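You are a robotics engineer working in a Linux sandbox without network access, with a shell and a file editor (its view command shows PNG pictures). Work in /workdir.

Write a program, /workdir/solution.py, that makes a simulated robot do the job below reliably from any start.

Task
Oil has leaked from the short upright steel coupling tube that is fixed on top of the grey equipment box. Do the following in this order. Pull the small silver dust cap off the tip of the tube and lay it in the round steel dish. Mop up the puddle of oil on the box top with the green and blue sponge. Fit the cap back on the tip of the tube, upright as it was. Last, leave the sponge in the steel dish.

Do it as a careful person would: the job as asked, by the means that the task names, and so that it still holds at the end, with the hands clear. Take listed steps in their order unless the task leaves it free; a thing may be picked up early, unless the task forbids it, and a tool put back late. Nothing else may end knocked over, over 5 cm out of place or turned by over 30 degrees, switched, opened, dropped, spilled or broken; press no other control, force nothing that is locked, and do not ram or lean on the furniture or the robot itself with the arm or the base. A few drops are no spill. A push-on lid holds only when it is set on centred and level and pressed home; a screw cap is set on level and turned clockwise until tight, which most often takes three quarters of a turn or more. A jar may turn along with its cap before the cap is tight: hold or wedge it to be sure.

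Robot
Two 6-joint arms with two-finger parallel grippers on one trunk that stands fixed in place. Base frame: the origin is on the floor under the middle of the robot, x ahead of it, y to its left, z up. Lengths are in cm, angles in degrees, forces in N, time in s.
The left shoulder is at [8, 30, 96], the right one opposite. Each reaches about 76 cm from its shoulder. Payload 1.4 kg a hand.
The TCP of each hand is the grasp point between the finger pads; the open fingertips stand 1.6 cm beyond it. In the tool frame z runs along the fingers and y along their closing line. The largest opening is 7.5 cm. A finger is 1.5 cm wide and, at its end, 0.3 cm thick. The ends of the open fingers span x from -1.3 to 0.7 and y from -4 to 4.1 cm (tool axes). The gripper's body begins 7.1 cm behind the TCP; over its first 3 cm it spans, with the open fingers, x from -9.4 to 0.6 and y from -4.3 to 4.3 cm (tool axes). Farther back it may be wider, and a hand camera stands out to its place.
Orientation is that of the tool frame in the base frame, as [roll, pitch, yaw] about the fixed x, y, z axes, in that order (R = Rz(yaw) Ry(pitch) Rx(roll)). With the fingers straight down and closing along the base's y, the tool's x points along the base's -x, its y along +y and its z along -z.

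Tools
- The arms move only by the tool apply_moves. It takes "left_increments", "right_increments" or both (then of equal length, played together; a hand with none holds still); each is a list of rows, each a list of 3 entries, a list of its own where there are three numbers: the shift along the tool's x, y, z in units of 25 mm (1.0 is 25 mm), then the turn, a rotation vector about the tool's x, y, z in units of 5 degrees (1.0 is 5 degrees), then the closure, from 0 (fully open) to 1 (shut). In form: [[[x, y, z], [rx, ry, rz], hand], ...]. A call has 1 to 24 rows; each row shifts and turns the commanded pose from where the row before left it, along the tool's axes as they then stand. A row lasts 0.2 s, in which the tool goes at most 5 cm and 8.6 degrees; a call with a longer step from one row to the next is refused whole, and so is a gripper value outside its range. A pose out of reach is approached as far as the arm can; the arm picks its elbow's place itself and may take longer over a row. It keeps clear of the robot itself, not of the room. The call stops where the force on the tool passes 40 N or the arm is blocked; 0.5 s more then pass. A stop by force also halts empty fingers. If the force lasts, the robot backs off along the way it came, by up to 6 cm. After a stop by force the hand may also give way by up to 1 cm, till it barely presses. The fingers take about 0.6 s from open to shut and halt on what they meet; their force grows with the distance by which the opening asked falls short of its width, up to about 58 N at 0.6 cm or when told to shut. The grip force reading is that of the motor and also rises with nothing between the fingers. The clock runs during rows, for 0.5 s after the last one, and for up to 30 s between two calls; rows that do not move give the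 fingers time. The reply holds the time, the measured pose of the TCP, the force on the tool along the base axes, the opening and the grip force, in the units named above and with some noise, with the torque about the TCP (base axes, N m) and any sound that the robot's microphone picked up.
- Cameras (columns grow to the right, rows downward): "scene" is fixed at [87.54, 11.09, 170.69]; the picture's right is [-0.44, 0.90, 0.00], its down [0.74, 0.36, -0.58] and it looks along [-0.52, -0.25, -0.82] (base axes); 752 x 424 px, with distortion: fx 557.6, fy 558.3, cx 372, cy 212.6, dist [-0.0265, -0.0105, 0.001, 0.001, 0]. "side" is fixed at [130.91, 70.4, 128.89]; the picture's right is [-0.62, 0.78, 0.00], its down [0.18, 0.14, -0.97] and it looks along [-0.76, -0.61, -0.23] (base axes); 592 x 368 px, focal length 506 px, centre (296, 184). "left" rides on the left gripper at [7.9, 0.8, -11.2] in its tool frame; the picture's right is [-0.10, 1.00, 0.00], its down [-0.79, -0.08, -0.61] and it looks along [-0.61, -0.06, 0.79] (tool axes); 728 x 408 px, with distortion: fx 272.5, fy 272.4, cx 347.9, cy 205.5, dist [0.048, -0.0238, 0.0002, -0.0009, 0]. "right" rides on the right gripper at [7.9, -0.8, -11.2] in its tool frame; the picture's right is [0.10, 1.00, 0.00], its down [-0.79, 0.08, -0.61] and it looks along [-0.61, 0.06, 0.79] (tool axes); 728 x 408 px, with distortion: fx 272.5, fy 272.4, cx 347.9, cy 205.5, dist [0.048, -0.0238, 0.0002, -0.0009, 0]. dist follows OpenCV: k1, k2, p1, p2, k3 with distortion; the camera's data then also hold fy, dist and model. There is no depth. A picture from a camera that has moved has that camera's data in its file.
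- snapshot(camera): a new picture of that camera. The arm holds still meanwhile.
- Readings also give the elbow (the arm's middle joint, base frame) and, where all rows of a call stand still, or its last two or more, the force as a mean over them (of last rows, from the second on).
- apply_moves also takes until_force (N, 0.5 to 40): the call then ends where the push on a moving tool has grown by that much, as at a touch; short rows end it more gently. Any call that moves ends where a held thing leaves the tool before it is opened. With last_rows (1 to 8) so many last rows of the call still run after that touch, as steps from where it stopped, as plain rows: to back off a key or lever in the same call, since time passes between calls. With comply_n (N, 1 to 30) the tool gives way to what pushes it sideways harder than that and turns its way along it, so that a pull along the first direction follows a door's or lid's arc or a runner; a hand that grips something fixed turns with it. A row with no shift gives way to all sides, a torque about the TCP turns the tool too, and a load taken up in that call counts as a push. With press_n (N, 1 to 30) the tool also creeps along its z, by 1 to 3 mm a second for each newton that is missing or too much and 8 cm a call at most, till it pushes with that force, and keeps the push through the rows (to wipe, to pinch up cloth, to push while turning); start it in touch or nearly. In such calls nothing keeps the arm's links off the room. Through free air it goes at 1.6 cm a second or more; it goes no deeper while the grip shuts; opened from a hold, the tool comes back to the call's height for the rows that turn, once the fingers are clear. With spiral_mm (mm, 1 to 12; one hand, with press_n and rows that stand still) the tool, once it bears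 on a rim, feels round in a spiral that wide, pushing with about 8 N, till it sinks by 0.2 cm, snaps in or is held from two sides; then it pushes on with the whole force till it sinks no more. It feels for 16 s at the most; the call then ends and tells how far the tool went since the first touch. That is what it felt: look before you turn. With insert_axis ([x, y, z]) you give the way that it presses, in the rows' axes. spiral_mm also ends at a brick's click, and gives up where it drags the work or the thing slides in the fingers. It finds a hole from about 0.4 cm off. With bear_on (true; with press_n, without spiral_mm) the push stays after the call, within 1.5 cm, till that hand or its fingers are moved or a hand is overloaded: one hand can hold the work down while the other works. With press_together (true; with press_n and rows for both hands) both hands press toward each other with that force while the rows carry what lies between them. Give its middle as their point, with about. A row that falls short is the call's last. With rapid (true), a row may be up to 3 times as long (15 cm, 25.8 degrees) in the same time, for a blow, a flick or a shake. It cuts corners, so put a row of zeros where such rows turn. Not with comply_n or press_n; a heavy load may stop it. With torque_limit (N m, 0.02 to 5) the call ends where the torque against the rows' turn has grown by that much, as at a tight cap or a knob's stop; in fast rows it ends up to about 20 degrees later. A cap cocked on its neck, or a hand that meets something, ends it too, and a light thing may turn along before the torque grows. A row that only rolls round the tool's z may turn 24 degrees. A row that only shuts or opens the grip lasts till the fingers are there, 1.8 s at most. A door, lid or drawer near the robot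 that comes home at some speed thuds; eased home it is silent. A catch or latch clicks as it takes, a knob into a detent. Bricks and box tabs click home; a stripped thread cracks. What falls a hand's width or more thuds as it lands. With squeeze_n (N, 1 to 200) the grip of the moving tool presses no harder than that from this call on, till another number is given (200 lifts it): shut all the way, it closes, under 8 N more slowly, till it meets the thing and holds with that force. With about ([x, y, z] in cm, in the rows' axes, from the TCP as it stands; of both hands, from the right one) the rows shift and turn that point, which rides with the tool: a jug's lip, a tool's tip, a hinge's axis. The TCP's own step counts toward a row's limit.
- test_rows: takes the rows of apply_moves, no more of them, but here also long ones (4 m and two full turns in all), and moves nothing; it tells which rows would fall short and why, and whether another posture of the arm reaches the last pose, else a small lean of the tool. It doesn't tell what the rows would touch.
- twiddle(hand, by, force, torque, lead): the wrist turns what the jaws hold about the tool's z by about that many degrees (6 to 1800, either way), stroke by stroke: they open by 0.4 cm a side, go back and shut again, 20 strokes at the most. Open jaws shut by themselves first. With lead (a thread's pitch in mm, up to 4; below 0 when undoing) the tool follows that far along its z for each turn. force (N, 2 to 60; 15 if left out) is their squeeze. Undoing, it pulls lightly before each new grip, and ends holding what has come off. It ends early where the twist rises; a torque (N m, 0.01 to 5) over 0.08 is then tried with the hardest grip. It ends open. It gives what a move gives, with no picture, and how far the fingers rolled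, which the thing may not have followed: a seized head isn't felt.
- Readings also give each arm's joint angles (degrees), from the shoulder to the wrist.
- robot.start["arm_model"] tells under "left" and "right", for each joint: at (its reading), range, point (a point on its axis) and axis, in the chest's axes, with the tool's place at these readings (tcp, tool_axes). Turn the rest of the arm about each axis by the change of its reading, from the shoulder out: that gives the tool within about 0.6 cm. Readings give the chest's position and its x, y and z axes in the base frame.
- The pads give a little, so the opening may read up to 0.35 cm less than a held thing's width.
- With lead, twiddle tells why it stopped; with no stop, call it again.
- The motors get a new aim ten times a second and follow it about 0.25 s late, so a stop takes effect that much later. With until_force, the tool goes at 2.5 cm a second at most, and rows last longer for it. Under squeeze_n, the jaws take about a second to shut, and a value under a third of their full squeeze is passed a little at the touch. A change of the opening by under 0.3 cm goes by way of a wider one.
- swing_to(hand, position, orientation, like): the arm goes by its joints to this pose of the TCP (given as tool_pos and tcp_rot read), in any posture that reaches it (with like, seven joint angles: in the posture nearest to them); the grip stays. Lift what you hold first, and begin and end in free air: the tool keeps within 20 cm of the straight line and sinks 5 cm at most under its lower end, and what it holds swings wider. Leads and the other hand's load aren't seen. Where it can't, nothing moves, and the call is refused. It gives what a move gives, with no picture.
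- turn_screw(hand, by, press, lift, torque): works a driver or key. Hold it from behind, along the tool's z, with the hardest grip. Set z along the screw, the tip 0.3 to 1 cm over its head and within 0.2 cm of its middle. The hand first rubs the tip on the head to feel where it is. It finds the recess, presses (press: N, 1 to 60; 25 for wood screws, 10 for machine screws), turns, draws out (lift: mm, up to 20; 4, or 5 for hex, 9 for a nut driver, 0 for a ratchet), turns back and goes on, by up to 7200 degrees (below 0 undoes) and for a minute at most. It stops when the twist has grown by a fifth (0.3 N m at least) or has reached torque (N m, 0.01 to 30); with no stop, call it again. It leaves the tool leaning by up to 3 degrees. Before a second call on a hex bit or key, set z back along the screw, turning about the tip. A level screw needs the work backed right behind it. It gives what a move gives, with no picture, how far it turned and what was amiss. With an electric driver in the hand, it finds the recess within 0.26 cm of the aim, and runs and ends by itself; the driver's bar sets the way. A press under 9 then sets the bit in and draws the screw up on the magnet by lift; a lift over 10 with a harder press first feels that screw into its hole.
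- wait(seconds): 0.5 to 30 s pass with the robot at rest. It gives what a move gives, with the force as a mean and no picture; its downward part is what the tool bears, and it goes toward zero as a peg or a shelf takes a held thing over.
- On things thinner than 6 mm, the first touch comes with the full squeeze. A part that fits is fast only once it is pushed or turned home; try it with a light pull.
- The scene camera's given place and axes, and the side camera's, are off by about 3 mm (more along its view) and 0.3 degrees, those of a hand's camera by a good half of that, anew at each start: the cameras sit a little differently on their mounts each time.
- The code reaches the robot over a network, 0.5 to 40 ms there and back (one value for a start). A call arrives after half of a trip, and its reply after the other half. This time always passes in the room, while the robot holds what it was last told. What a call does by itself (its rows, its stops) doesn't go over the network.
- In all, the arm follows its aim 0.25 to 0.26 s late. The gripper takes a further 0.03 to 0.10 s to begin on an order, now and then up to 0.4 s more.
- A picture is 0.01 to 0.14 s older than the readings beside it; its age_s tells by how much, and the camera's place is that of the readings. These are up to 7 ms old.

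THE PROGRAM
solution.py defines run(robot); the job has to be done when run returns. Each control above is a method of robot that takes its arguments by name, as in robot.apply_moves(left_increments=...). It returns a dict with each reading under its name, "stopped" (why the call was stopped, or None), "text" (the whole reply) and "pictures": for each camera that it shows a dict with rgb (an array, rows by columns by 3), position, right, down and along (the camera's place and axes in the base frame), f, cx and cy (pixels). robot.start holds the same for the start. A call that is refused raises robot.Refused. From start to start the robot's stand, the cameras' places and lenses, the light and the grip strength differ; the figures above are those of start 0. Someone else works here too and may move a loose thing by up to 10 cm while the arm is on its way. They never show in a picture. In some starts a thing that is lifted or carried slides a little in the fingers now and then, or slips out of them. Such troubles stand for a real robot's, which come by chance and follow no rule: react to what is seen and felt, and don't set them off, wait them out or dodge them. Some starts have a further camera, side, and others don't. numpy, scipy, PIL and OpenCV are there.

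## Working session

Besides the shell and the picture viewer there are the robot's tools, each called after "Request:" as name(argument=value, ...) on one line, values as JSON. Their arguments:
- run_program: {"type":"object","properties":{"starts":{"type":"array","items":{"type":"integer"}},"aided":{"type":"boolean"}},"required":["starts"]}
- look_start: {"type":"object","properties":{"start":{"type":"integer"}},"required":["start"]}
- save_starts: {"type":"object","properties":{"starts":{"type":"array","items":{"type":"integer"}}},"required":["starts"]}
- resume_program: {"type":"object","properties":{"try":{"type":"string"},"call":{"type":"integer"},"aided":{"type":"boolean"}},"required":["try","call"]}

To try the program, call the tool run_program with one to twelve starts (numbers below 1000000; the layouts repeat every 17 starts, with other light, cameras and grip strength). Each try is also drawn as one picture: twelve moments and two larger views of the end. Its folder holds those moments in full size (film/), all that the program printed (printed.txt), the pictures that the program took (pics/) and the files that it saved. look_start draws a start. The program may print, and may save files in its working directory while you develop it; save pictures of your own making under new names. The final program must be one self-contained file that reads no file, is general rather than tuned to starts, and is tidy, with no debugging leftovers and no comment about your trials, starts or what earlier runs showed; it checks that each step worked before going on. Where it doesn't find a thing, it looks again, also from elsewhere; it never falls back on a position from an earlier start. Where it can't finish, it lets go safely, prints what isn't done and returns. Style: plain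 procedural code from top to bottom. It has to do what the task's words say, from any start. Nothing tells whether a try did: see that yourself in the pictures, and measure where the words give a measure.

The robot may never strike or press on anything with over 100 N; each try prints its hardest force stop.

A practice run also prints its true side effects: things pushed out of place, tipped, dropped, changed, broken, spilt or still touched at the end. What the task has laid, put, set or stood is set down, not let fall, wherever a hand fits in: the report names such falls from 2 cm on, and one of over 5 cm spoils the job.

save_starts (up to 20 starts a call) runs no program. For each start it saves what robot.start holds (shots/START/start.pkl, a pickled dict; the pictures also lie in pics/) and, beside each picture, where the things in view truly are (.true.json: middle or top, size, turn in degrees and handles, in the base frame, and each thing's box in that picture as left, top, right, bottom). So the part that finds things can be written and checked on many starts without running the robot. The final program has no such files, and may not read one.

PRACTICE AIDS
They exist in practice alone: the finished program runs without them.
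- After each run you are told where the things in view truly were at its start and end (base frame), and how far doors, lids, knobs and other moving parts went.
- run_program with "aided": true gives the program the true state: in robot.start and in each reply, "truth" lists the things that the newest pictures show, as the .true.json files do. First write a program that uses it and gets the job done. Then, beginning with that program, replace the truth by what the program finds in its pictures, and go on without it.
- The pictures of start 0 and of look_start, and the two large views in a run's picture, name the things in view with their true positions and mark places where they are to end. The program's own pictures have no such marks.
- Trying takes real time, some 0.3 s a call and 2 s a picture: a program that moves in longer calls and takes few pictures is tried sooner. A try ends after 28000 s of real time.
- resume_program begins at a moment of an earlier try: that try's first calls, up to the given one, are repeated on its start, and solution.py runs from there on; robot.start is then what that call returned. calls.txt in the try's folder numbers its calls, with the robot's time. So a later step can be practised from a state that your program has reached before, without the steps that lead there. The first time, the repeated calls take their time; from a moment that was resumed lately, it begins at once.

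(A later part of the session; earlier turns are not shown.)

Request:
run_program(starts=[77,78,79,80,81,82,83,84,85,86,87,88])

```text
start 77: the program ran to its end; ended at 257 s after 156 calls; force stops 0; side effects: none; picture: runs/031_start77/film.png
truly, at the start (base frame, cm): coupling dust cap middle [60.0, -26.5, 90.9], turned 0.0 degrees; parts dish top [48.4, 5.0, 88.0], turned 0.0 degrees; sponge middle [47.4, -10.0, 88.2]; round locating nest middle [43.0, 31.0, 90.7], turned 0.0 degrees; pendant power switch middle [36.1, 10.0, 79.5], turned to 90.0 degrees (shut 0.0, open 90.0); pendant stop button middle [36.1, -8.0, 80.3], slid to 0.0 (shut 0.0, open 0.5); antenna middle [60.3, -31.7, 70.0], turned to 0.0 degrees (shut 0.0, open 180.0); sealed kit pack middle [59.3, 30.5, 87.9], turned 0.0 degrees; sealed kit pack middle [59.5, 30.5, 90.6], turned 1.0 degrees; steel parts dish middle [48.4, 5.0, 88.7], turned 0.0 degrees; cordless control pendant middle [35.8, 1.0, 67.5], turned -90.0 degrees; emergency stop button middle [73.7, -32.7, 74.9], slid to 0.0 (shut 0.0, open 0.6); blue reset button middle [73.8, -30.6, 68.7], slid to -0.0 (shut 0.0, open 0.3)
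truly, at the end (base frame, cm): coupling dust cap middle [60.0, -26.5, 90.9], turned 0.0 degrees; parts dish top [48.4, 5.0, 88.0], turned 0.0 degrees; sponge middle [48.7, 5.5, 89.6]; steel parts dish middle [48.4, 5.0, 88.7], turned 0.0 degrees; round locating nest middle [43.0, 31.0, 90.7], turned 0.0 degrees; pendant stop button middle [36.1, -8.0, 80.3], slid to 0.0 (shut 0.0, open 0.5); pendant power switch middle [36.1, 10.0, 79.5], turned to 90.0 degrees (shut 0.0, open 90.0); cordless control pendant middle [35.8, 1.0, 67.5], turned -90.0 degrees; sealed kit pack middle [59.5, 30.5, 90.6], turned 1.0 degrees; sealed kit pack middle [59.3, 30.5, 87.9], turned 0.0 degrees
truly, parts that move: pendant power switch turns from 0 (shut) to 90 (open) degrees: 90 at the start, 90 to 90 on the way, 90 at the end; pendant stop button slides from 0 (shut) to 5 (open) mm: 0 at the start, 0 to 0 on the way, 0 at the end; antenna turns from 0 (shut) to 180 (open) degrees: 0 at the start, 0 to 0 on the way, 0 at the end; emergency stop button slides from 0 (shut) to 6 (open) mm: 0 at the start, 0 to 0 on the way, 0 at the end; blue reset button slides from 0 (shut) to 3 (open) mm: -0 at the start, -0 to -0 on the way, -0 at the end

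start 78: the program ran to its end; ended at 262 s after 160 calls; force stops 0; side effects: none; picture: runs/031_start78/film.png
truly, at the start (base frame, cm): coupling dust cap middle [55.0, -26.5, 90.9], turned 0.0 degrees; parts dish top [43.4, 5.0, 88.0], turned 0.0 degrees; sponge middle [42.4, -10.0, 88.2]; round locating nest middle [38.0, 31.0, 90.7], turned 0.0 degrees; sealed kit pack middle [54.3, 30.5, 87.9], turned 0.0 degrees; sealed kit pack middle [54.5, 30.5, 90.6], turned 1.0 degrees; antenna middle [55.3, -31.7, 70.0], turned to 0.0 degrees (shut 0.0, open 180.0); pendant stop button middle [31.1, -8.0, 80.3], slid to 0.0 (shut 0.0, open 0.5); emergency stop button middle [68.7, -32.7, 74.9], slid to 0.0 (shut 0.0, open 0.6); blue reset button middle [68.8, -30.6, 68.7], slid to -0.0 (shut 0.0, open 0.3); steel parts dish middle [43.4, 5.0, 88.7], turned 0.0 degrees; oblong locating nest middle [71.9, 31.5, 90.7], turned 1.0 degrees; cordless control pendant middle [30.8, 1.0, 67.5], turned -90.0 degrees; equipment box isolator middle [78.3, -18.5, 69.0], turned to 90.0 degrees (shut 0.0, open 90.0)
truly, at the end (base frame, cm): coupling dust cap middle [55.0, -26.5, 90.9], turned 4.0 degrees; parts dish top [43.4, 5.0, 88.0], turned 0.0 degrees; sponge middle [43.7, 5.5, 89.6]; steel parts dish middle [43.4, 5.0, 88.7], turned 0.0 degrees; round locating nest middle [38.0, 31.0, 90.7], turned 0.0 degrees; pendant stop button middle [31.1, -8.0, 80.3], slid to 0.0 (shut 0.0, open 0.5); pendant power switch middle [31.1, 10.0, 79.5], turned to 90.0 degrees (shut 0.0, open 90.0); sealed kit pack middle [54.5, 30.5, 90.6], turned 1.0 degrees; sealed kit pack middle [54.3, 30.5, 87.9], turned 0.0 degrees; cordless control pendant middle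 [30.8, 1.0, 67.5], turned -90.0 degrees; oblong locating nest middle [71.9, 31.5, 90.7], turned 1.0 degrees
truly, parts that move: antenna turns from 0 (shut) to 180 (open) degrees: 0 at the start, 0 to 0 on the way, 0 at the end; pendant stop button slides from 0 (shut) to 5 (open) mm: 0 at the start, 0 to 0 on the way, 0 at the end; emergency stop button slides from 0 (shut) to 6 (open) mm: 0 at the start, 0 to 0 on the way, 0 at the end; blue reset button slides from 0 (shut) to 3 (open) mm: -0 at the start, -0 to -0 on the way, -0 at the end; equipment box isolator turns from 0 (shut) to 90 (open) degrees: 90 at the start, 90 to 90 on the way, 90 at the end; pendant power switch turns from 0 (shut) to 90 (open) degrees: 90 at the start, 90 to 90 on the way, 90 at the end

start 79: the program ran to its end; ended at 253 s after 144 calls; force stops 0; side effects: none; picture: runs/031_start79/film.png
truly, at the start (base frame, cm): coupling dust cap middle [55.0, -21.5, 90.9], turned 0.0 degrees; parts dish top [43.4, 10.0, 88.0], turned 0.0 degrees; sponge middle [42.4, -5.0, 88.2]; pendant power switch middle [31.1, 15.0, 79.5], turned to 90.0 degrees (shut 0.0, open 90.0); round locating nest middle [38.0, 36.0, 90.7], turned 0.0 degrees; steel parts dish middle [43.4, 10.0, 88.7], turned 0.0 degrees; antenna middle [55.3, -26.7, 70.0], turned to 0.0 degrees (shut 0.0, open 180.0); sealed kit pack middle [54.3, 35.5, 87.9], turned 0.0 degrees; sealed kit pack middle [54.5, 35.5, 90.6], turned 1.0 degrees; cordless control pendant middle [30.8, 6.0, 67.5], turned -90.0 degrees; pendant stop button middle [31.1, -3.0, 80.3], slid to 0.0 (shut 0.0, open 0.5); emergency stop button middle [68.7, -27.7, 74.9], slid to 0.0 (shut 0.0, open 0.6); blue reset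 button middle [68.8, -25.6, 68.7], slid to -0.0 (shut 0.0, open 0.3); oblong locating nest middle [71.9, 36.5, 90.7], turned 1.0 degrees
truly, at the end (base frame, cm): coupling dust cap middle [55.0, -21.5, 90.9], turned 1.0 degrees; parts dish top [43.4, 10.0, 88.0], turned 0.0 degrees; sponge middle [44.0, 10.2, 89.6]; steel parts dish middle [43.4, 10.0, 88.7], turned 0.0 degrees; round locating nest middle [38.0, 36.0, 90.7], turned 0.0 degrees; pendant stop button middle [31.1, -3.0, 80.3], slid to 0.0 (shut 0.0, open 0.5); pendant power switch middle [31.1, 15.0, 79.5], turned to 90.0 degrees (shut 0.0, open 90.0); sealed kit pack middle [54.5, 35.5, 90.6], turned 1.0 degrees; sealed kit pack middle [54.3, 35.5, 87.9], turned 0.0 degrees; cordless control pendant middle [30.8, 6.0, 67.5], turned -90.0 degrees; oblong locating nest middle [71.9, 36.5, 90.7], turned 1.0 degrees
truly, parts that move: pendant power switch turns from 0 (shut) to 90 (open) degrees: 90 at the start, 90 to 90 on the way, 90 at the end; antenna turns from 0 (shut) to 180 (open) degrees: 0 at the start, 0 to 0 on the way, 0 at the end; pendant stop button slides from 0 (shut) to 5 (open) mm: 0 at the start, 0 to 0 on the way, 0 at the end; emergency stop button slides from 0 (shut) to 6 (open) mm: 0 at the start, 0 to 0 on the way, 0 at the end; blue reset button slides from 0 (shut) to 3 (open) mm: -0 at the start, -0 to -0 on the way, -0 at the end

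start 80: the program ran to its end; ended at 251 s after 143 calls; force stops 0; side effects: none; picture: runs/031_start80/film.png
truly, at the start (base frame, cm): coupling dust cap middle [55.0, -21.5, 90.9], turned 0.0 degrees; parts dish top [43.4, 10.0, 88.0], turned 0.0 degrees; sponge middle [42.4, -5.0, 88.2]; pendant power switch middle [31.1, 15.0, 79.5], turned to 90.0 degrees (shut 0.0, open 90.0); round locating nest middle [38.0, 36.0, 90.7], turned 0.0 degrees; steel parts dish middle [43.4, 10.0, 88.7], turned 0.0 degrees; antenna middle [55.3, -26.7, 70.0], turned to 0.0 degrees (shut 0.0, open 180.0); sealed kit pack middle [54.3, 35.5, 87.9], turned 0.0 degrees; sealed kit pack middle [54.5, 35.5, 90.6], turned 1.0 degrees; cordless control pendant middle [30.8, 6.0, 67.5], turned -90.0 degrees; pendant stop button middle [31.1, -3.0, 80.3], slid to 0.0 (shut 0.0, open 0.5); emergency stop button middle [68.7, -27.7, 74.9], slid to 0.0 (shut 0.0, open 0.6); blue reset button middle [68.8, -25.6, 68.7], slid to -0.0 (shut 0.0, open 0.3); oblong locating nest middle [71.9, 36.5, 90.7], turned 1.0 degrees
truly, at the end (base frame, cm): coupling dust cap middle [55.0, -21.5, 90.9], turned 0.0 degrees; parts dish top [43.4, 10.0, 88.0], turned 0.0 degrees; sponge middle [44.0, 10.2, 89.6]; steel parts dish middle [43.4, 10.0, 88.7], turned 0.0 degrees; round locating nest middle [38.0, 36.0, 90.7], turned 0.0 degrees; pendant stop button middle [31.1, -3.0, 80.3], slid to 0.0 (shut 0.0, open 0.5); pendant power switch middle [31.1, 15.0, 79.5], turned to 90.0 degrees (shut 0.0, open 90.0); sealed kit pack middle [54.5, 35.5, 90.6], turned 1.0 degrees; sealed kit pack middle [54.3, 35.5, 87.9], turned 0.0 degrees; cordless control pendant middle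 [30.8, 6.0, 67.5], turned -90.0 degrees; oblong locating nest middle [71.9, 36.5, 90.7], turned 1.0 degrees
truly, parts that move: pendant power switch turns from 0 (shut) to 90 (open) degrees: 90 at the start, 90 to 90 on the way, 90 at the end; antenna turns from 0 (shut) to 180 (open) degrees: 0 at the start, 0 to 0 on the way, 0 at the end; pendant stop button slides from 0 (shut) to 5 (open) mm: 0 at the start, 0 to 0 on the way, 0 at the end; emergency stop button slides from 0 (shut) to 6 (open) mm: 0 at the start, 0 to 0 on the way, 0 at the end; blue reset button slides from 0 (shut) to 3 (open) mm: -0 at the start, -0 to -0 on the way, -0 at the end

start 81: the program ran to its end; ended at 249 s after 144 calls; force stops 0; side effects: none; picture: runs/031_start81/film.png
truly, at the start (base frame, cm): coupling dust cap middle [55.0, -21.5, 90.9], turned 0.0 degrees; parts dish top [43.4, 10.0, 88.0], turned 0.0 degrees; sponge middle [42.4, -5.0, 88.2]; pendant power switch middle [31.1, 15.0, 79.5], turned to 90.0 degrees (shut 0.0, open 90.0); round locating nest middle [38.0, 36.0, 90.7], turned 0.0 degrees; steel parts dish middle [43.4, 10.0, 88.7], turned 0.0 degrees; antenna middle [55.3, -26.7, 70.0], turned to 0.0 degrees (shut 0.0, open 180.0); sealed kit pack middle [54.3, 35.5, 87.9], turned 0.0 degrees; sealed kit pack middle [54.5, 35.5, 90.6], turned 1.0 degrees; cordless control pendant middle [30.8, 6.0, 67.5], turned -90.0 degrees; pendant stop button middle [31.1, -3.0, 80.3], slid to 0.0 (shut 0.0, open 0.5); emergency stop button middle [68.7, -27.7, 74.9], slid to 0.0 (shut 0.0, open 0.6); blue reset button middle [68.8, -25.6, 68.7], slid to -0.0 (shut 0.0, open 0.3); oblong locating nest middle [71.9, 36.5, 90.7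], turned 1.0 degrees
truly, at the end (base frame, cm): coupling dust cap middle [55.0, -21.5, 90.9], turned 0.0 degrees; parts dish top [43.4, 10.0, 88.0], turned 0.0 degrees; sponge middle [43.5, 10.3, 89.6]; steel parts dish middle [43.4, 10.0, 88.7], turned 0.0 degrees; round locating nest middle [38.0, 36.0, 90.7], turned 0.0 degrees; pendant stop button middle [31.1, -3.0, 80.3], slid to 0.0 (shut 0.0, open 0.5); pendant power switch middle [31.1, 15.0, 79.5], turned to 90.0 degrees (shut 0.0, open 90.0); sealed kit pack middle [54.5, 35.5, 90.6], turned 1.0 degrees; sealed kit pack middle [54.3, 35.5, 87.9], turned 0.0 degrees; cordless control pendant middle [30.8, 6.0, 67.5], turned -90.0 degrees; oblong locating nest middle [71.9, 36.5, 90.7], turned 1.0 degrees
truly, parts that move: pendant power switch turns from 0 (shut) to 90 (open) degrees: 90 at the start, 90 to 90 on the way, 90 at the end; antenna turns from 0 (shut) to 180 (open) degrees: 0 at the start, 0 to 0 on the way, 0 at the end; pendant stop button slides from 0 (shut) to 5 (open) mm: 0 at the start, 0 to 0 on the way, 0 at the end; emergency stop button slides from 0 (shut) to 6 (open) mm: 0 at the start, 0 to 0 on the way, 0 at the end; blue reset button slides from 0 (shut) to 3 (open) mm: -0 at the start, -0 to -0 on the way, -0 at the end

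start 82: the program ran to its end; ended at 252 s after 143 calls; force stops 0; side effects: none; picture: runs/031_start82/film.png
truly, at the start (base frame, cm): coupling dust cap middle [55.0, -21.5, 90.9], turned 0.0 degrees; parts dish top [43.4, 10.0, 88.0], turned 0.0 degrees; sponge middle [42.4, -5.0, 88.2]; pendant power switch middle [31.1, 15.0, 79.5], turned to 90.0 degrees (shut 0.0, open 90.0); round locating nest middle [38.0, 36.0, 90.7], turned 0.0 degrees; steel parts dish middle [43.4, 10.0, 88.7], turned 0.0 degrees; antenna middle [55.3, -26.7, 70.0], turned to 0.0 degrees (shut 0.0, open 180.0); sealed kit pack middle [54.3, 35.5, 87.9], turned 0.0 degrees; sealed kit pack middle [54.5, 35.5, 90.6], turned 1.0 degrees; cordless control pendant middle [30.8, 6.0, 67.5], turned -90.0 degrees; pendant stop button middle [31.1, -3.0, 80.3], slid to 0.0 (shut 0.0, open 0.5); emergency stop button middle [68.7, -27.7, 74.9], slid to 0.0 (shut 0.0, open 0.6); blue reset button middle [68.8, -25.6, 68.7], slid to -0.0 (shut 0.0, open 0.3); oblong locating nest middle [71.9, 36.5, 90.7], turned 1.0 degrees
truly, at the end (base frame, cm): coupling dust cap middle [55.0, -21.5, 90.9], turned -2.0 degrees; parts dish top [43.4, 10.0, 88.0], turned 0.0 degrees; sponge middle [43.7, 10.5, 89.6]; steel parts dish middle [43.4, 10.0, 88.7], turned 0.0 degrees; round locating nest middle [38.0, 36.0, 90.7], turned 0.0 degrees; pendant stop button middle [31.1, -3.0, 80.3], slid to 0.0 (shut 0.0, open 0.5); pendant power switch middle [31.1, 15.0, 79.5], turned to 90.0 degrees (shut 0.0, open 90.0); sealed kit pack middle [54.5, 35.5, 90.6], turned 1.0 degrees; sealed kit pack middle [54.3, 35.5, 87.9], turned 0.0 degrees; cordless control pendant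 middle [30.8, 6.0, 67.5], turned -90.0 degrees; oblong locating nest middle [71.9, 36.5, 90.7], turned 1.0 degrees
truly, parts that move: pendant power switch turns from 0 (shut) to 90 (open) degrees: 90 at the start, 90 to 90 on the way, 90 at the end; antenna turns from 0 (shut) to 180 (open) degrees: 0 at the start, 0 to 0 on the way, 0 at the end; pendant stop button slides from 0 (shut) to 5 (open) mm: 0 at the start, 0 to 0 on the way, 0 at the end; emergency stop button slides from 0 (shut) to 6 (open) mm: 0 at the start, 0 to 0 on the way, 0 at the end; blue reset button slides from 0 (shut) to 3 (open) mm: -0 at the start, -0 to -0 on the way, -0 at the end

start 83: the program ran to its end; ended at 254 s after 144 calls; force stops 0; side effects: none; picture: runs/031_start83/film.png
truly, at the start (base frame, cm): coupling dust cap middle [55.0, -21.5, 90.9], turned 0.0 degrees; parts dish top [43.4, 10.0, 88.0], turned 0.0 degrees; sponge middle [42.4, -5.0, 88.2]; pendant power switch middle [31.1, 15.0, 79.5], turned to 90.0 degrees (shut 0.0, open 90.0); round locating nest middle [38.0, 36.0, 90.7], turned 0.0 degrees; steel parts dish middle [43.4, 10.0, 88.7], turned 0.0 degrees; antenna middle [55.3, -26.7, 70.0], turned to 0.0 degrees (shut 0.0, open 180.0); sealed kit pack middle [54.3, 35.5, 87.9], turned 0.0 degrees; sealed kit pack middle [54.5, 35.5, 90.6], turned 1.0 degrees; cordless control pendant middle [30.8, 6.0, 67.5], turned -90.0 degrees; pendant stop button middle [31.1, -3.0, 80.3], slid to 0.0 (shut 0.0, open 0.5); emergency stop button middle [68.7, -27.7, 74.9], slid to 0.0 (shut 0.0, open 0.6); blue reset button middle [68.8, -25.6, 68.7], slid to -0.0 (shut 0.0, open 0.3); oblong locating nest middle [71.9, 36.5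, 90.7], turned 1.0 degrees
truly, at the end (base frame, cm): coupling dust cap middle [55.0, -21.5, 90.9], turned 1.0 degrees; parts dish top [43.4, 10.0, 88.0], turned 0.0 degrees; sponge middle [43.5, 10.3, 89.6]; steel parts dish middle [43.4, 10.0, 88.7], turned 0.0 degrees; round locating nest middle [38.0, 36.0, 90.7], turned 0.0 degrees; pendant stop button middle [31.1, -3.0, 80.3], slid to 0.0 (shut 0.0, open 0.5); pendant power switch middle [31.1, 15.0, 79.5], turned to 90.0 degrees (shut 0.0, open 90.0); sealed kit pack middle [54.5, 35.5, 90.6], turned 1.0 degrees; sealed kit pack middle [54.3, 35.5, 87.9], turned 0.0 degrees; cordless control pendant middle [30.8, 6.0, 67.5], turned -90.0 degrees; oblong locating nest middle [71.9, 36.5, 90.7], turned 1.0 degrees
truly, parts that move: pendant power switch turns from 0 (shut) to 90 (open) degrees: 90 at the start, 90 to 90 on the way, 90 at the end; antenna turns from 0 (shut) to 180 (open) degrees: 0 at the start, 0 to 0 on the way, 0 at the end; pendant stop button slides from 0 (shut) to 5 (open) mm: 0 at the start, 0 to 0 on the way, 0 at the end; emergency stop button slides from 0 (shut) to 6 (open) mm: 0 at the start, 0 to 0 on the way, 0 at the end; blue reset button slides from 0 (shut) to 3 (open) mm: -0 at the start, -0 to -0 on the way, -0 at the end

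start 84: the program ran to its end; ended at 255 s after 152 calls; force stops 0; side effects: none; picture: runs/031_start84/film.png
truly, at the start (base frame, cm): coupling dust cap middle [55.0, -21.5, 90.9], turned 0.0 degrees; parts dish top [43.4, 10.0, 88.0], turned 0.0 degrees; sponge middle [42.4, -5.0, 88.2]; pendant power switch middle [31.1, 15.0, 79.5], turned to 90.0 degrees (shut 0.0, open 90.0); round locating nest middle [38.0, 36.0, 90.7], turned 0.0 degrees; steel parts dish middle [43.4, 10.0, 88.7], turned 0.0 degrees; antenna middle [55.3, -26.7, 70.0], turned to 0.0 degrees (shut 0.0, open 180.0); sealed kit pack middle [54.3, 35.5, 87.9], turned 0.0 degrees; sealed kit pack middle [54.5, 35.5, 90.6], turned 1.0 degrees; cordless control pendant middle [30.8, 6.0, 67.5], turned -90.0 degrees; pendant stop button middle [31.1, -3.0, 80.3], slid to 0.0 (shut 0.0, open 0.5); emergency stop button middle [68.7, -27.7, 74.9], slid to 0.0 (shut 0.0, open 0.6); blue reset button middle [68.8, -25.6, 68.7], slid to -0.0 (shut 0.0, open 0.3); oblong locating nest middle [71.9, 36.5, 90.7], turned 1.0 degrees
truly, at the end (base frame, cm): coupling dust cap middle [55.0, -21.5, 90.9], turned 1.0 degrees; parts dish top [43.4, 10.0, 88.0], turned 0.0 degrees; sponge middle [43.6, 10.5, 89.6]; steel parts dish middle [43.4, 10.0, 88.7], turned 0.0 degrees; round locating nest middle [38.0, 36.0, 90.7], turned 0.0 degrees; pendant stop button middle [31.1, -3.0, 80.3], slid to 0.0 (shut 0.0, open 0.5); pendant power switch middle [31.1, 15.0, 79.5], turned to 90.0 degrees (shut 0.0, open 90.0); sealed kit pack middle [54.5, 35.5, 90.6], turned 1.0 degrees; sealed kit pack middle [54.3, 35.5, 87.9], turned 0.0 degrees; cordless control pendant middle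 [30.8, 6.0, 67.5], turned -90.0 degrees; oblong locating nest middle [71.9, 36.5, 90.7], turned 1.0 degrees
truly, parts that move: pendant power switch turns from 0 (shut) to 90 (open) degrees: 90 at the start, 90 to 90 on the way, 90 at the end; antenna turns from 0 (shut) to 180 (open) degrees: 0 at the start, 0 to 0 on the way, 0 at the end; pendant stop button slides from 0 (shut) to 5 (open) mm: 0 at the start, 0 to 0 on the way, 0 at the end; emergency stop button slides from 0 (shut) to 6 (open) mm: 0 at the start, 0 to 0 on the way, 0 at the end; blue reset button slides from 0 (shut) to 3 (open) mm: -0 at the start, -0 to -0 on the way, -0 at the end

start 85: the program ran to its end; ended at 272 s after 178 calls; force stops 0; side effects: none; picture: runs/031_start85/film.png
truly, at the start (base frame, cm): coupling dust cap middle [60.0, -26.5, 90.9], turned 0.0 degrees; parts dish top [48.4, 5.0, 88.0], turned 0.0 degrees; sponge middle [47.4, -10.0, 88.2]; round locating nest middle [43.0, 31.0, 90.7], turned 0.0 degrees; pendant power switch middle [36.1, 10.0, 79.5], turned to 90.0 degrees (shut 0.0, open 90.0); pendant stop button middle [36.1, -8.0, 80.3], slid to 0.0 (shut 0.0, open 0.5); antenna middle [60.3, -31.7, 70.0], turned to 0.0 degrees (shut 0.0, open 180.0); sealed kit pack middle [59.3, 30.5, 87.9], turned 0.0 degrees; sealed kit pack middle [59.5, 30.5, 90.6], turned 1.0 degrees; steel parts dish middle [48.4, 5.0, 88.7], turned 0.0 degrees; cordless control pendant middle [35.8, 1.0, 67.5], turned -90.0 degrees; blue reset button middle [73.8, -30.6, 68.7], slid to -0.0 (shut 0.0, open 0.3)
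truly, at the end (base frame, cm): coupling dust cap middle [60.0, -26.5, 90.9], turned 2.0 degrees; parts dish top [48.4, 5.0, 88.0], turned 0.0 degrees; sponge middle [48.6, 5.2, 89.6]; steel parts dish middle [48.4, 5.0, 88.7], turned 0.0 degrees; round locating nest middle [43.0, 31.0, 90.7], turned 0.0 degrees; pendant stop button middle [36.1, -8.0, 80.3], slid to 0.0 (shut 0.0, open 0.5); pendant power switch middle [36.1, 10.0, 79.5], turned to 90.0 degrees (shut 0.0, open 90.0); cordless control pendant middle [35.8, 1.0, 67.5], turned -90.0 degrees; sealed kit pack middle [59.5, 30.5, 90.6], turned 1.0 degrees; sealed kit pack middle [59.3, 30.5, 87.9], turned 0.0 degrees
truly, parts that move: pendant power switch turns from 0 (shut) to 90 (open) degrees: 90 at the start, 90 to 90 on the way, 90 at the end; pendant stop button slides from 0 (shut) to 5 (open) mm: 0 at the start, 0 to 0 on the way, 0 at the end; antenna turns from 0 (shut) to 180 (open) degrees: 0 at the start, 0 to 0 on the way, 0 at the end; blue reset button slides from 0 (shut) to 3 (open) mm: -0 at the start, -0 to -0 on the way, -0 at the end; emergency stop button slides from 0 (shut) to 6 (open) mm: 0 at the start, 0 to 0 on the way, 0 at the end

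start 86: the program ran to its end; ended at 245 s after 149 calls; force stops 0; side effects: none; picture: runs/031_start86/film.png
truly, at the start (base frame, cm): coupling dust cap middle [55.0, -26.5, 90.9], turned 0.0 degrees; parts dish top [43.4, 5.0, 88.0], turned 0.0 degrees; sponge middle [42.4, -10.0, 88.2]; antenna middle [55.3, -31.7, 70.0], turned to 0.0 degrees (shut 0.0, open 180.0); round locating nest middle [38.0, 31.0, 90.7], turned 0.0 degrees; pendant stop button middle [31.1, -8.0, 80.3], slid to 0.0 (shut 0.0, open 0.5); emergency stop button middle [68.7, -32.7, 74.9], slid to 0.0 (shut 0.0, open 0.6); steel parts dish middle [43.4, 5.0, 88.7], turned 0.0 degrees; blue reset button middle [68.8, -30.6, 68.7], slid to -0.0 (shut 0.0, open 0.3); sealed kit pack middle [54.5, 30.5, 90.6], turned 1.0 degrees; sealed kit pack middle [54.3, 30.5, 87.9], turned 0.0 degrees; cordless control pendant middle [30.8, 1.0, 67.5], turned -90.0 degrees; pendant power switch middle [31.1, 10.0, 79.5], turned to 90.0 degrees (shut 0.0, open 90.0)
truly, at the end (base frame, cm): coupling dust cap middle [55.0, -26.5, 90.9], turned 0.0 degrees; parts dish top [43.4, 5.0, 88.0], turned 0.0 degrees; sponge middle [43.9, 5.2, 89.6]; steel parts dish middle [43.4, 5.0, 88.7], turned 0.0 degrees; pendant stop button middle [31.1, -8.0, 80.3], slid to 0.0 (shut 0.0, open 0.5); pendant power switch middle [31.1, 10.0, 79.5], turned to 90.0 degrees (shut 0.0, open 90.0); round locating nest middle [38.0, 31.0, 90.7], turned 0.0 degrees; cordless control pendant middle [30.8, 1.0, 67.5], turned -90.0 degrees; sealed kit pack middle [54.5, 30.5, 90.6], turned 1.0 degrees; sealed kit pack middle [54.3, 30.5, 87.9], turned 0.0 degrees
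truly, parts that move: antenna turns from 0 (shut) to 180 (open) degrees: 0 at the start, 0 to 0 on the way, 0 at the end; pendant stop button slides from 0 (shut) to 5 (open) mm: 0 at the start, 0 to 0 on the way, 0 at the end; emergency stop button slides from 0 (shut) to 6 (open) mm: 0 at the start, 0 to 0 on the way, -0 at the end; blue reset button slides from 0 (shut) to 3 (open) mm: -0 at the start, -0 to -0 on the way, -0 at the end; pendant power switch turns from 0 (shut) to 90 (open) degrees: 90 at the start, 90 to 90 on the way, 90 at the end

start 87: the program ran to its end; ended at 279 s after 173 calls; force stops 0; side effects: none; picture: runs/031_start87/film.png
truly, at the start (base frame, cm): coupling dust cap middle [55.0, -21.5, 90.9], turned 0.0 degrees; parts dish top [43.4, 10.0, 88.0], turned 0.0 degrees; sponge middle [42.4, -5.0, 88.2]; pendant power switch middle [31.1, 15.0, 79.5], turned to 90.0 degrees (shut 0.0, open 90.0); round locating nest middle [38.0, 36.0, 90.7], turned 0.0 degrees; steel parts dish middle [43.4, 10.0, 88.7], turned 0.0 degrees; antenna middle [55.3, -26.7, 70.0], turned to 0.0 degrees (shut 0.0, open 180.0); sealed kit pack middle [54.3, 35.5, 87.9], turned 0.0 degrees; sealed kit pack middle [54.5, 35.5, 90.6], turned 1.0 degrees; cordless control pendant middle [30.8, 6.0, 67.5], turned -90.0 degrees; pendant stop button middle [31.1, -3.0, 80.3], slid to 0.0 (shut 0.0, open 0.5); emergency stop button middle [68.7, -27.7, 74.9], slid to 0.0 (shut 0.0, open 0.6); blue reset button middle [68.8, -25.6, 68.7], slid to -0.0 (shut 0.0, open 0.3); oblong locating nest middle [71.9, 36.5, 90.7], turned 1.0 degrees
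truly, at the end (base frame, cm): coupling dust cap middle [55.0, -21.5, 90.9], turned 0.0 degrees; parts dish top [43.4, 10.0, 88.0], turned 0.0 degrees; sponge middle [43.7, 10.3, 89.6]; steel parts dish middle [43.4, 10.0, 88.7], turned 0.0 degrees; round locating nest middle [38.0, 36.0, 90.7], turned 0.0 degrees; pendant stop button middle [31.1, -3.0, 80.3], slid to 0.0 (shut 0.0, open 0.5); pendant power switch middle [31.1, 15.0, 79.5], turned to 90.0 degrees (shut 0.0, open 90.0); sealed kit pack middle [54.5, 35.5, 90.6], turned 1.0 degrees; sealed kit pack middle [54.3, 35.5, 87.9], turned 0.0 degrees; cordless control pendant middle [30.8, 6.0, 67.5], turned -90.0 degrees; oblong locating nest middle [71.9, 36.5, 90.7], turned 1.0 degrees
truly, parts that move: pendant power switch turns from 0 (shut) to 90 (open) degrees: 90 at the start, 90 to 90 on the way, 90 at the end; antenna turns from 0 (shut) to 180 (open) degrees: 0 at the start, 0 to 0 on the way, 0 at the end; pendant stop button slides from 0 (shut) to 5 (open) mm: 0 at the start, 0 to 0 on the way, 0 at the end; emergency stop button slides from 0 (shut) to 6 (open) mm: 0 at the start, 0 to 0 on the way, 0 at the end; blue reset button slides from 0 (shut) to 3 (open) mm: -0 at the start, -0 to -0 on the way, -0 at the end

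start 88: the program ran to its end; ended at 283 s after 181 calls; force stops 0; side effects: none; picture: runs/031_start88/film.png
truly, at the start (base frame, cm): coupling dust cap middle [60.0, -26.5, 90.9], turned 0.0 degrees; parts dish top [48.4, 5.0, 88.0], turned 0.0 degrees; sponge middle [47.4, -10.0, 88.2]; round locating nest middle [43.0, 31.0, 90.7], turned 0.0 degrees; pendant power switch middle [36.1, 10.0, 79.5], turned to 90.0 degrees (shut 0.0, open 90.0); pendant stop button middle [36.1, -8.0, 80.3], slid to 0.0 (shut 0.0, open 0.5); antenna middle [60.3, -31.7, 70.0], turned to 0.0 degrees (shut 0.0, open 180.0); sealed kit pack middle [59.3, 30.5, 87.9], turned 0.0 degrees; sealed kit pack middle [59.5, 30.5, 90.6], turned 1.0 degrees; steel parts dish middle [48.4, 5.0, 88.7], turned 0.0 degrees; cordless control pendant middle [35.8, 1.0, 67.5], turned -90.0 degrees; blue reset button middle [73.8, -30.6, 68.7], slid to -0.0 (shut 0.0, open 0.3)
truly, at the end (base frame, cm): coupling dust cap middle [60.0, -26.5, 90.9], turned 3.0 degrees; parts dish top [48.4, 5.0, 88.0], turned 0.0 degrees; sponge middle [48.9, 5.3, 89.6]; steel parts dish middle [48.4, 5.0, 88.7], turned 0.0 degrees; round locating nest middle [43.0, 31.0, 90.7], turned 0.0 degrees; pendant stop button middle [36.1, -8.0, 80.3], slid to 0.0 (shut 0.0, open 0.5); pendant power switch middle [36.1, 10.0, 79.5], turned to 90.0 degrees (shut 0.0, open 90.0); cordless control pendant middle [35.8, 1.0, 67.5], turned -90.0 degrees; sealed kit pack middle [59.5, 30.5, 90.6], turned 1.0 degrees; sealed kit pack middle [59.3, 30.5, 87.9], turned 0.0 degrees
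truly, parts that move: pendant power switch turns from 0 (shut) to 90 (open) degrees: 90 at the start, 90 to 90 on the way, 90 at the end; pendant stop button slides from 0 (shut) to 5 (open) mm: 0 at the start, 0 to 0 on the way, 0 at the end; antenna turns from 0 (shut) to 180 (open) degrees: 0 at the start, 0 to 0 on the way, 0 at the end; blue reset button slides from 0 (shut) to 3 (open) mm: -0 at the start, -0 to -0 on the way, -0 at the end; emergency stop button slides from 0 (shut) to 6 (open) mm: 0 at the start, 0 to 0 on the way, -0 at the end; equipment box isolator turns from 0 (shut) to 90 (open) degrees: 90 at the start, 90 to 90 on the way, 90 at the end
```

```bash
cd /workdir; wc -c runs/031_*/printed.txt | tail -13; cd tmp; cat oil.py; python oil.py '031_*'
```

```text
0 runs/031_start77/printed.txt
0 runs/031_start78/printed.txt
0 runs/031_start79/printed.txt
0 runs/031_start80/printed.txt
0 runs/031_start81/printed.txt
0 runs/031_start82/printed.txt
0 runs/031_start83/printed.txt
0 runs/031_start84/printed.txt
0 runs/031_start85/printed.txt
0 runs/031_start86/printed.txt
0 runs/031_start87/printed.txt
0 runs/031_start88/printed.txt
0 total
from off import *
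import glob,json
ims=[]
for run in sorted(glob.glob('/workdir/runs/'+sys.argv[1])):
    P=sorted(glob.glob(run+'/pics/*_right.png')); F=sorted(glob.glob(run+'/film/*.png'))
    rd=lambda f: cv2.imread(f)[:,:,::-1]
    j=json.load(open(run+'/pics/000_scene.json')); v=make_view(dict(j,rgb=rd(F[0])))
    s=see_sponge(make_view(dict(j,rgb=rd(run+'/pics/000_scene.png'))))
    c=(s[0] if s else np.array([44,-8,89.8]))+[5,-11,0]; c[2]=86.6
    G=grid(c,11,0.12)
    row=[]
    for f in (sorted(glob.glob(run+'/pics/*_scene.png'))[1],F[-1]):
        im=rd(f); k=im.shape[1]/rd(run+'/pics/000_scene.png').shape[1]
        row.append(cv2.remap(im,(project(v,G)*k).astype(np.float32),None,cv2.INTER_CUBIC))
    best=[]
    for f in P:
        w=make_view(dict(json.load(open(f[:-3]+'json')),rgb=rd(f))); u=project(w,c)
        if 40<u[1]<150 and 200<u[0]<520 and w.position[2]>101: best.append((f,w))
    for f,w in (best[0],best[-1]): row.append(cv2.remap(w.rgb,project(w,G).astype(np.float32),None,cv2.INTER_CUBIC))
    im=np.ascontiguousarray(np.hstack(row)[::-1]); cv2.putText(im,run.split('_')[-1],(3,15),0,.5,(255,0,0),1); ims.append(im)
sheet(ims,2)
```

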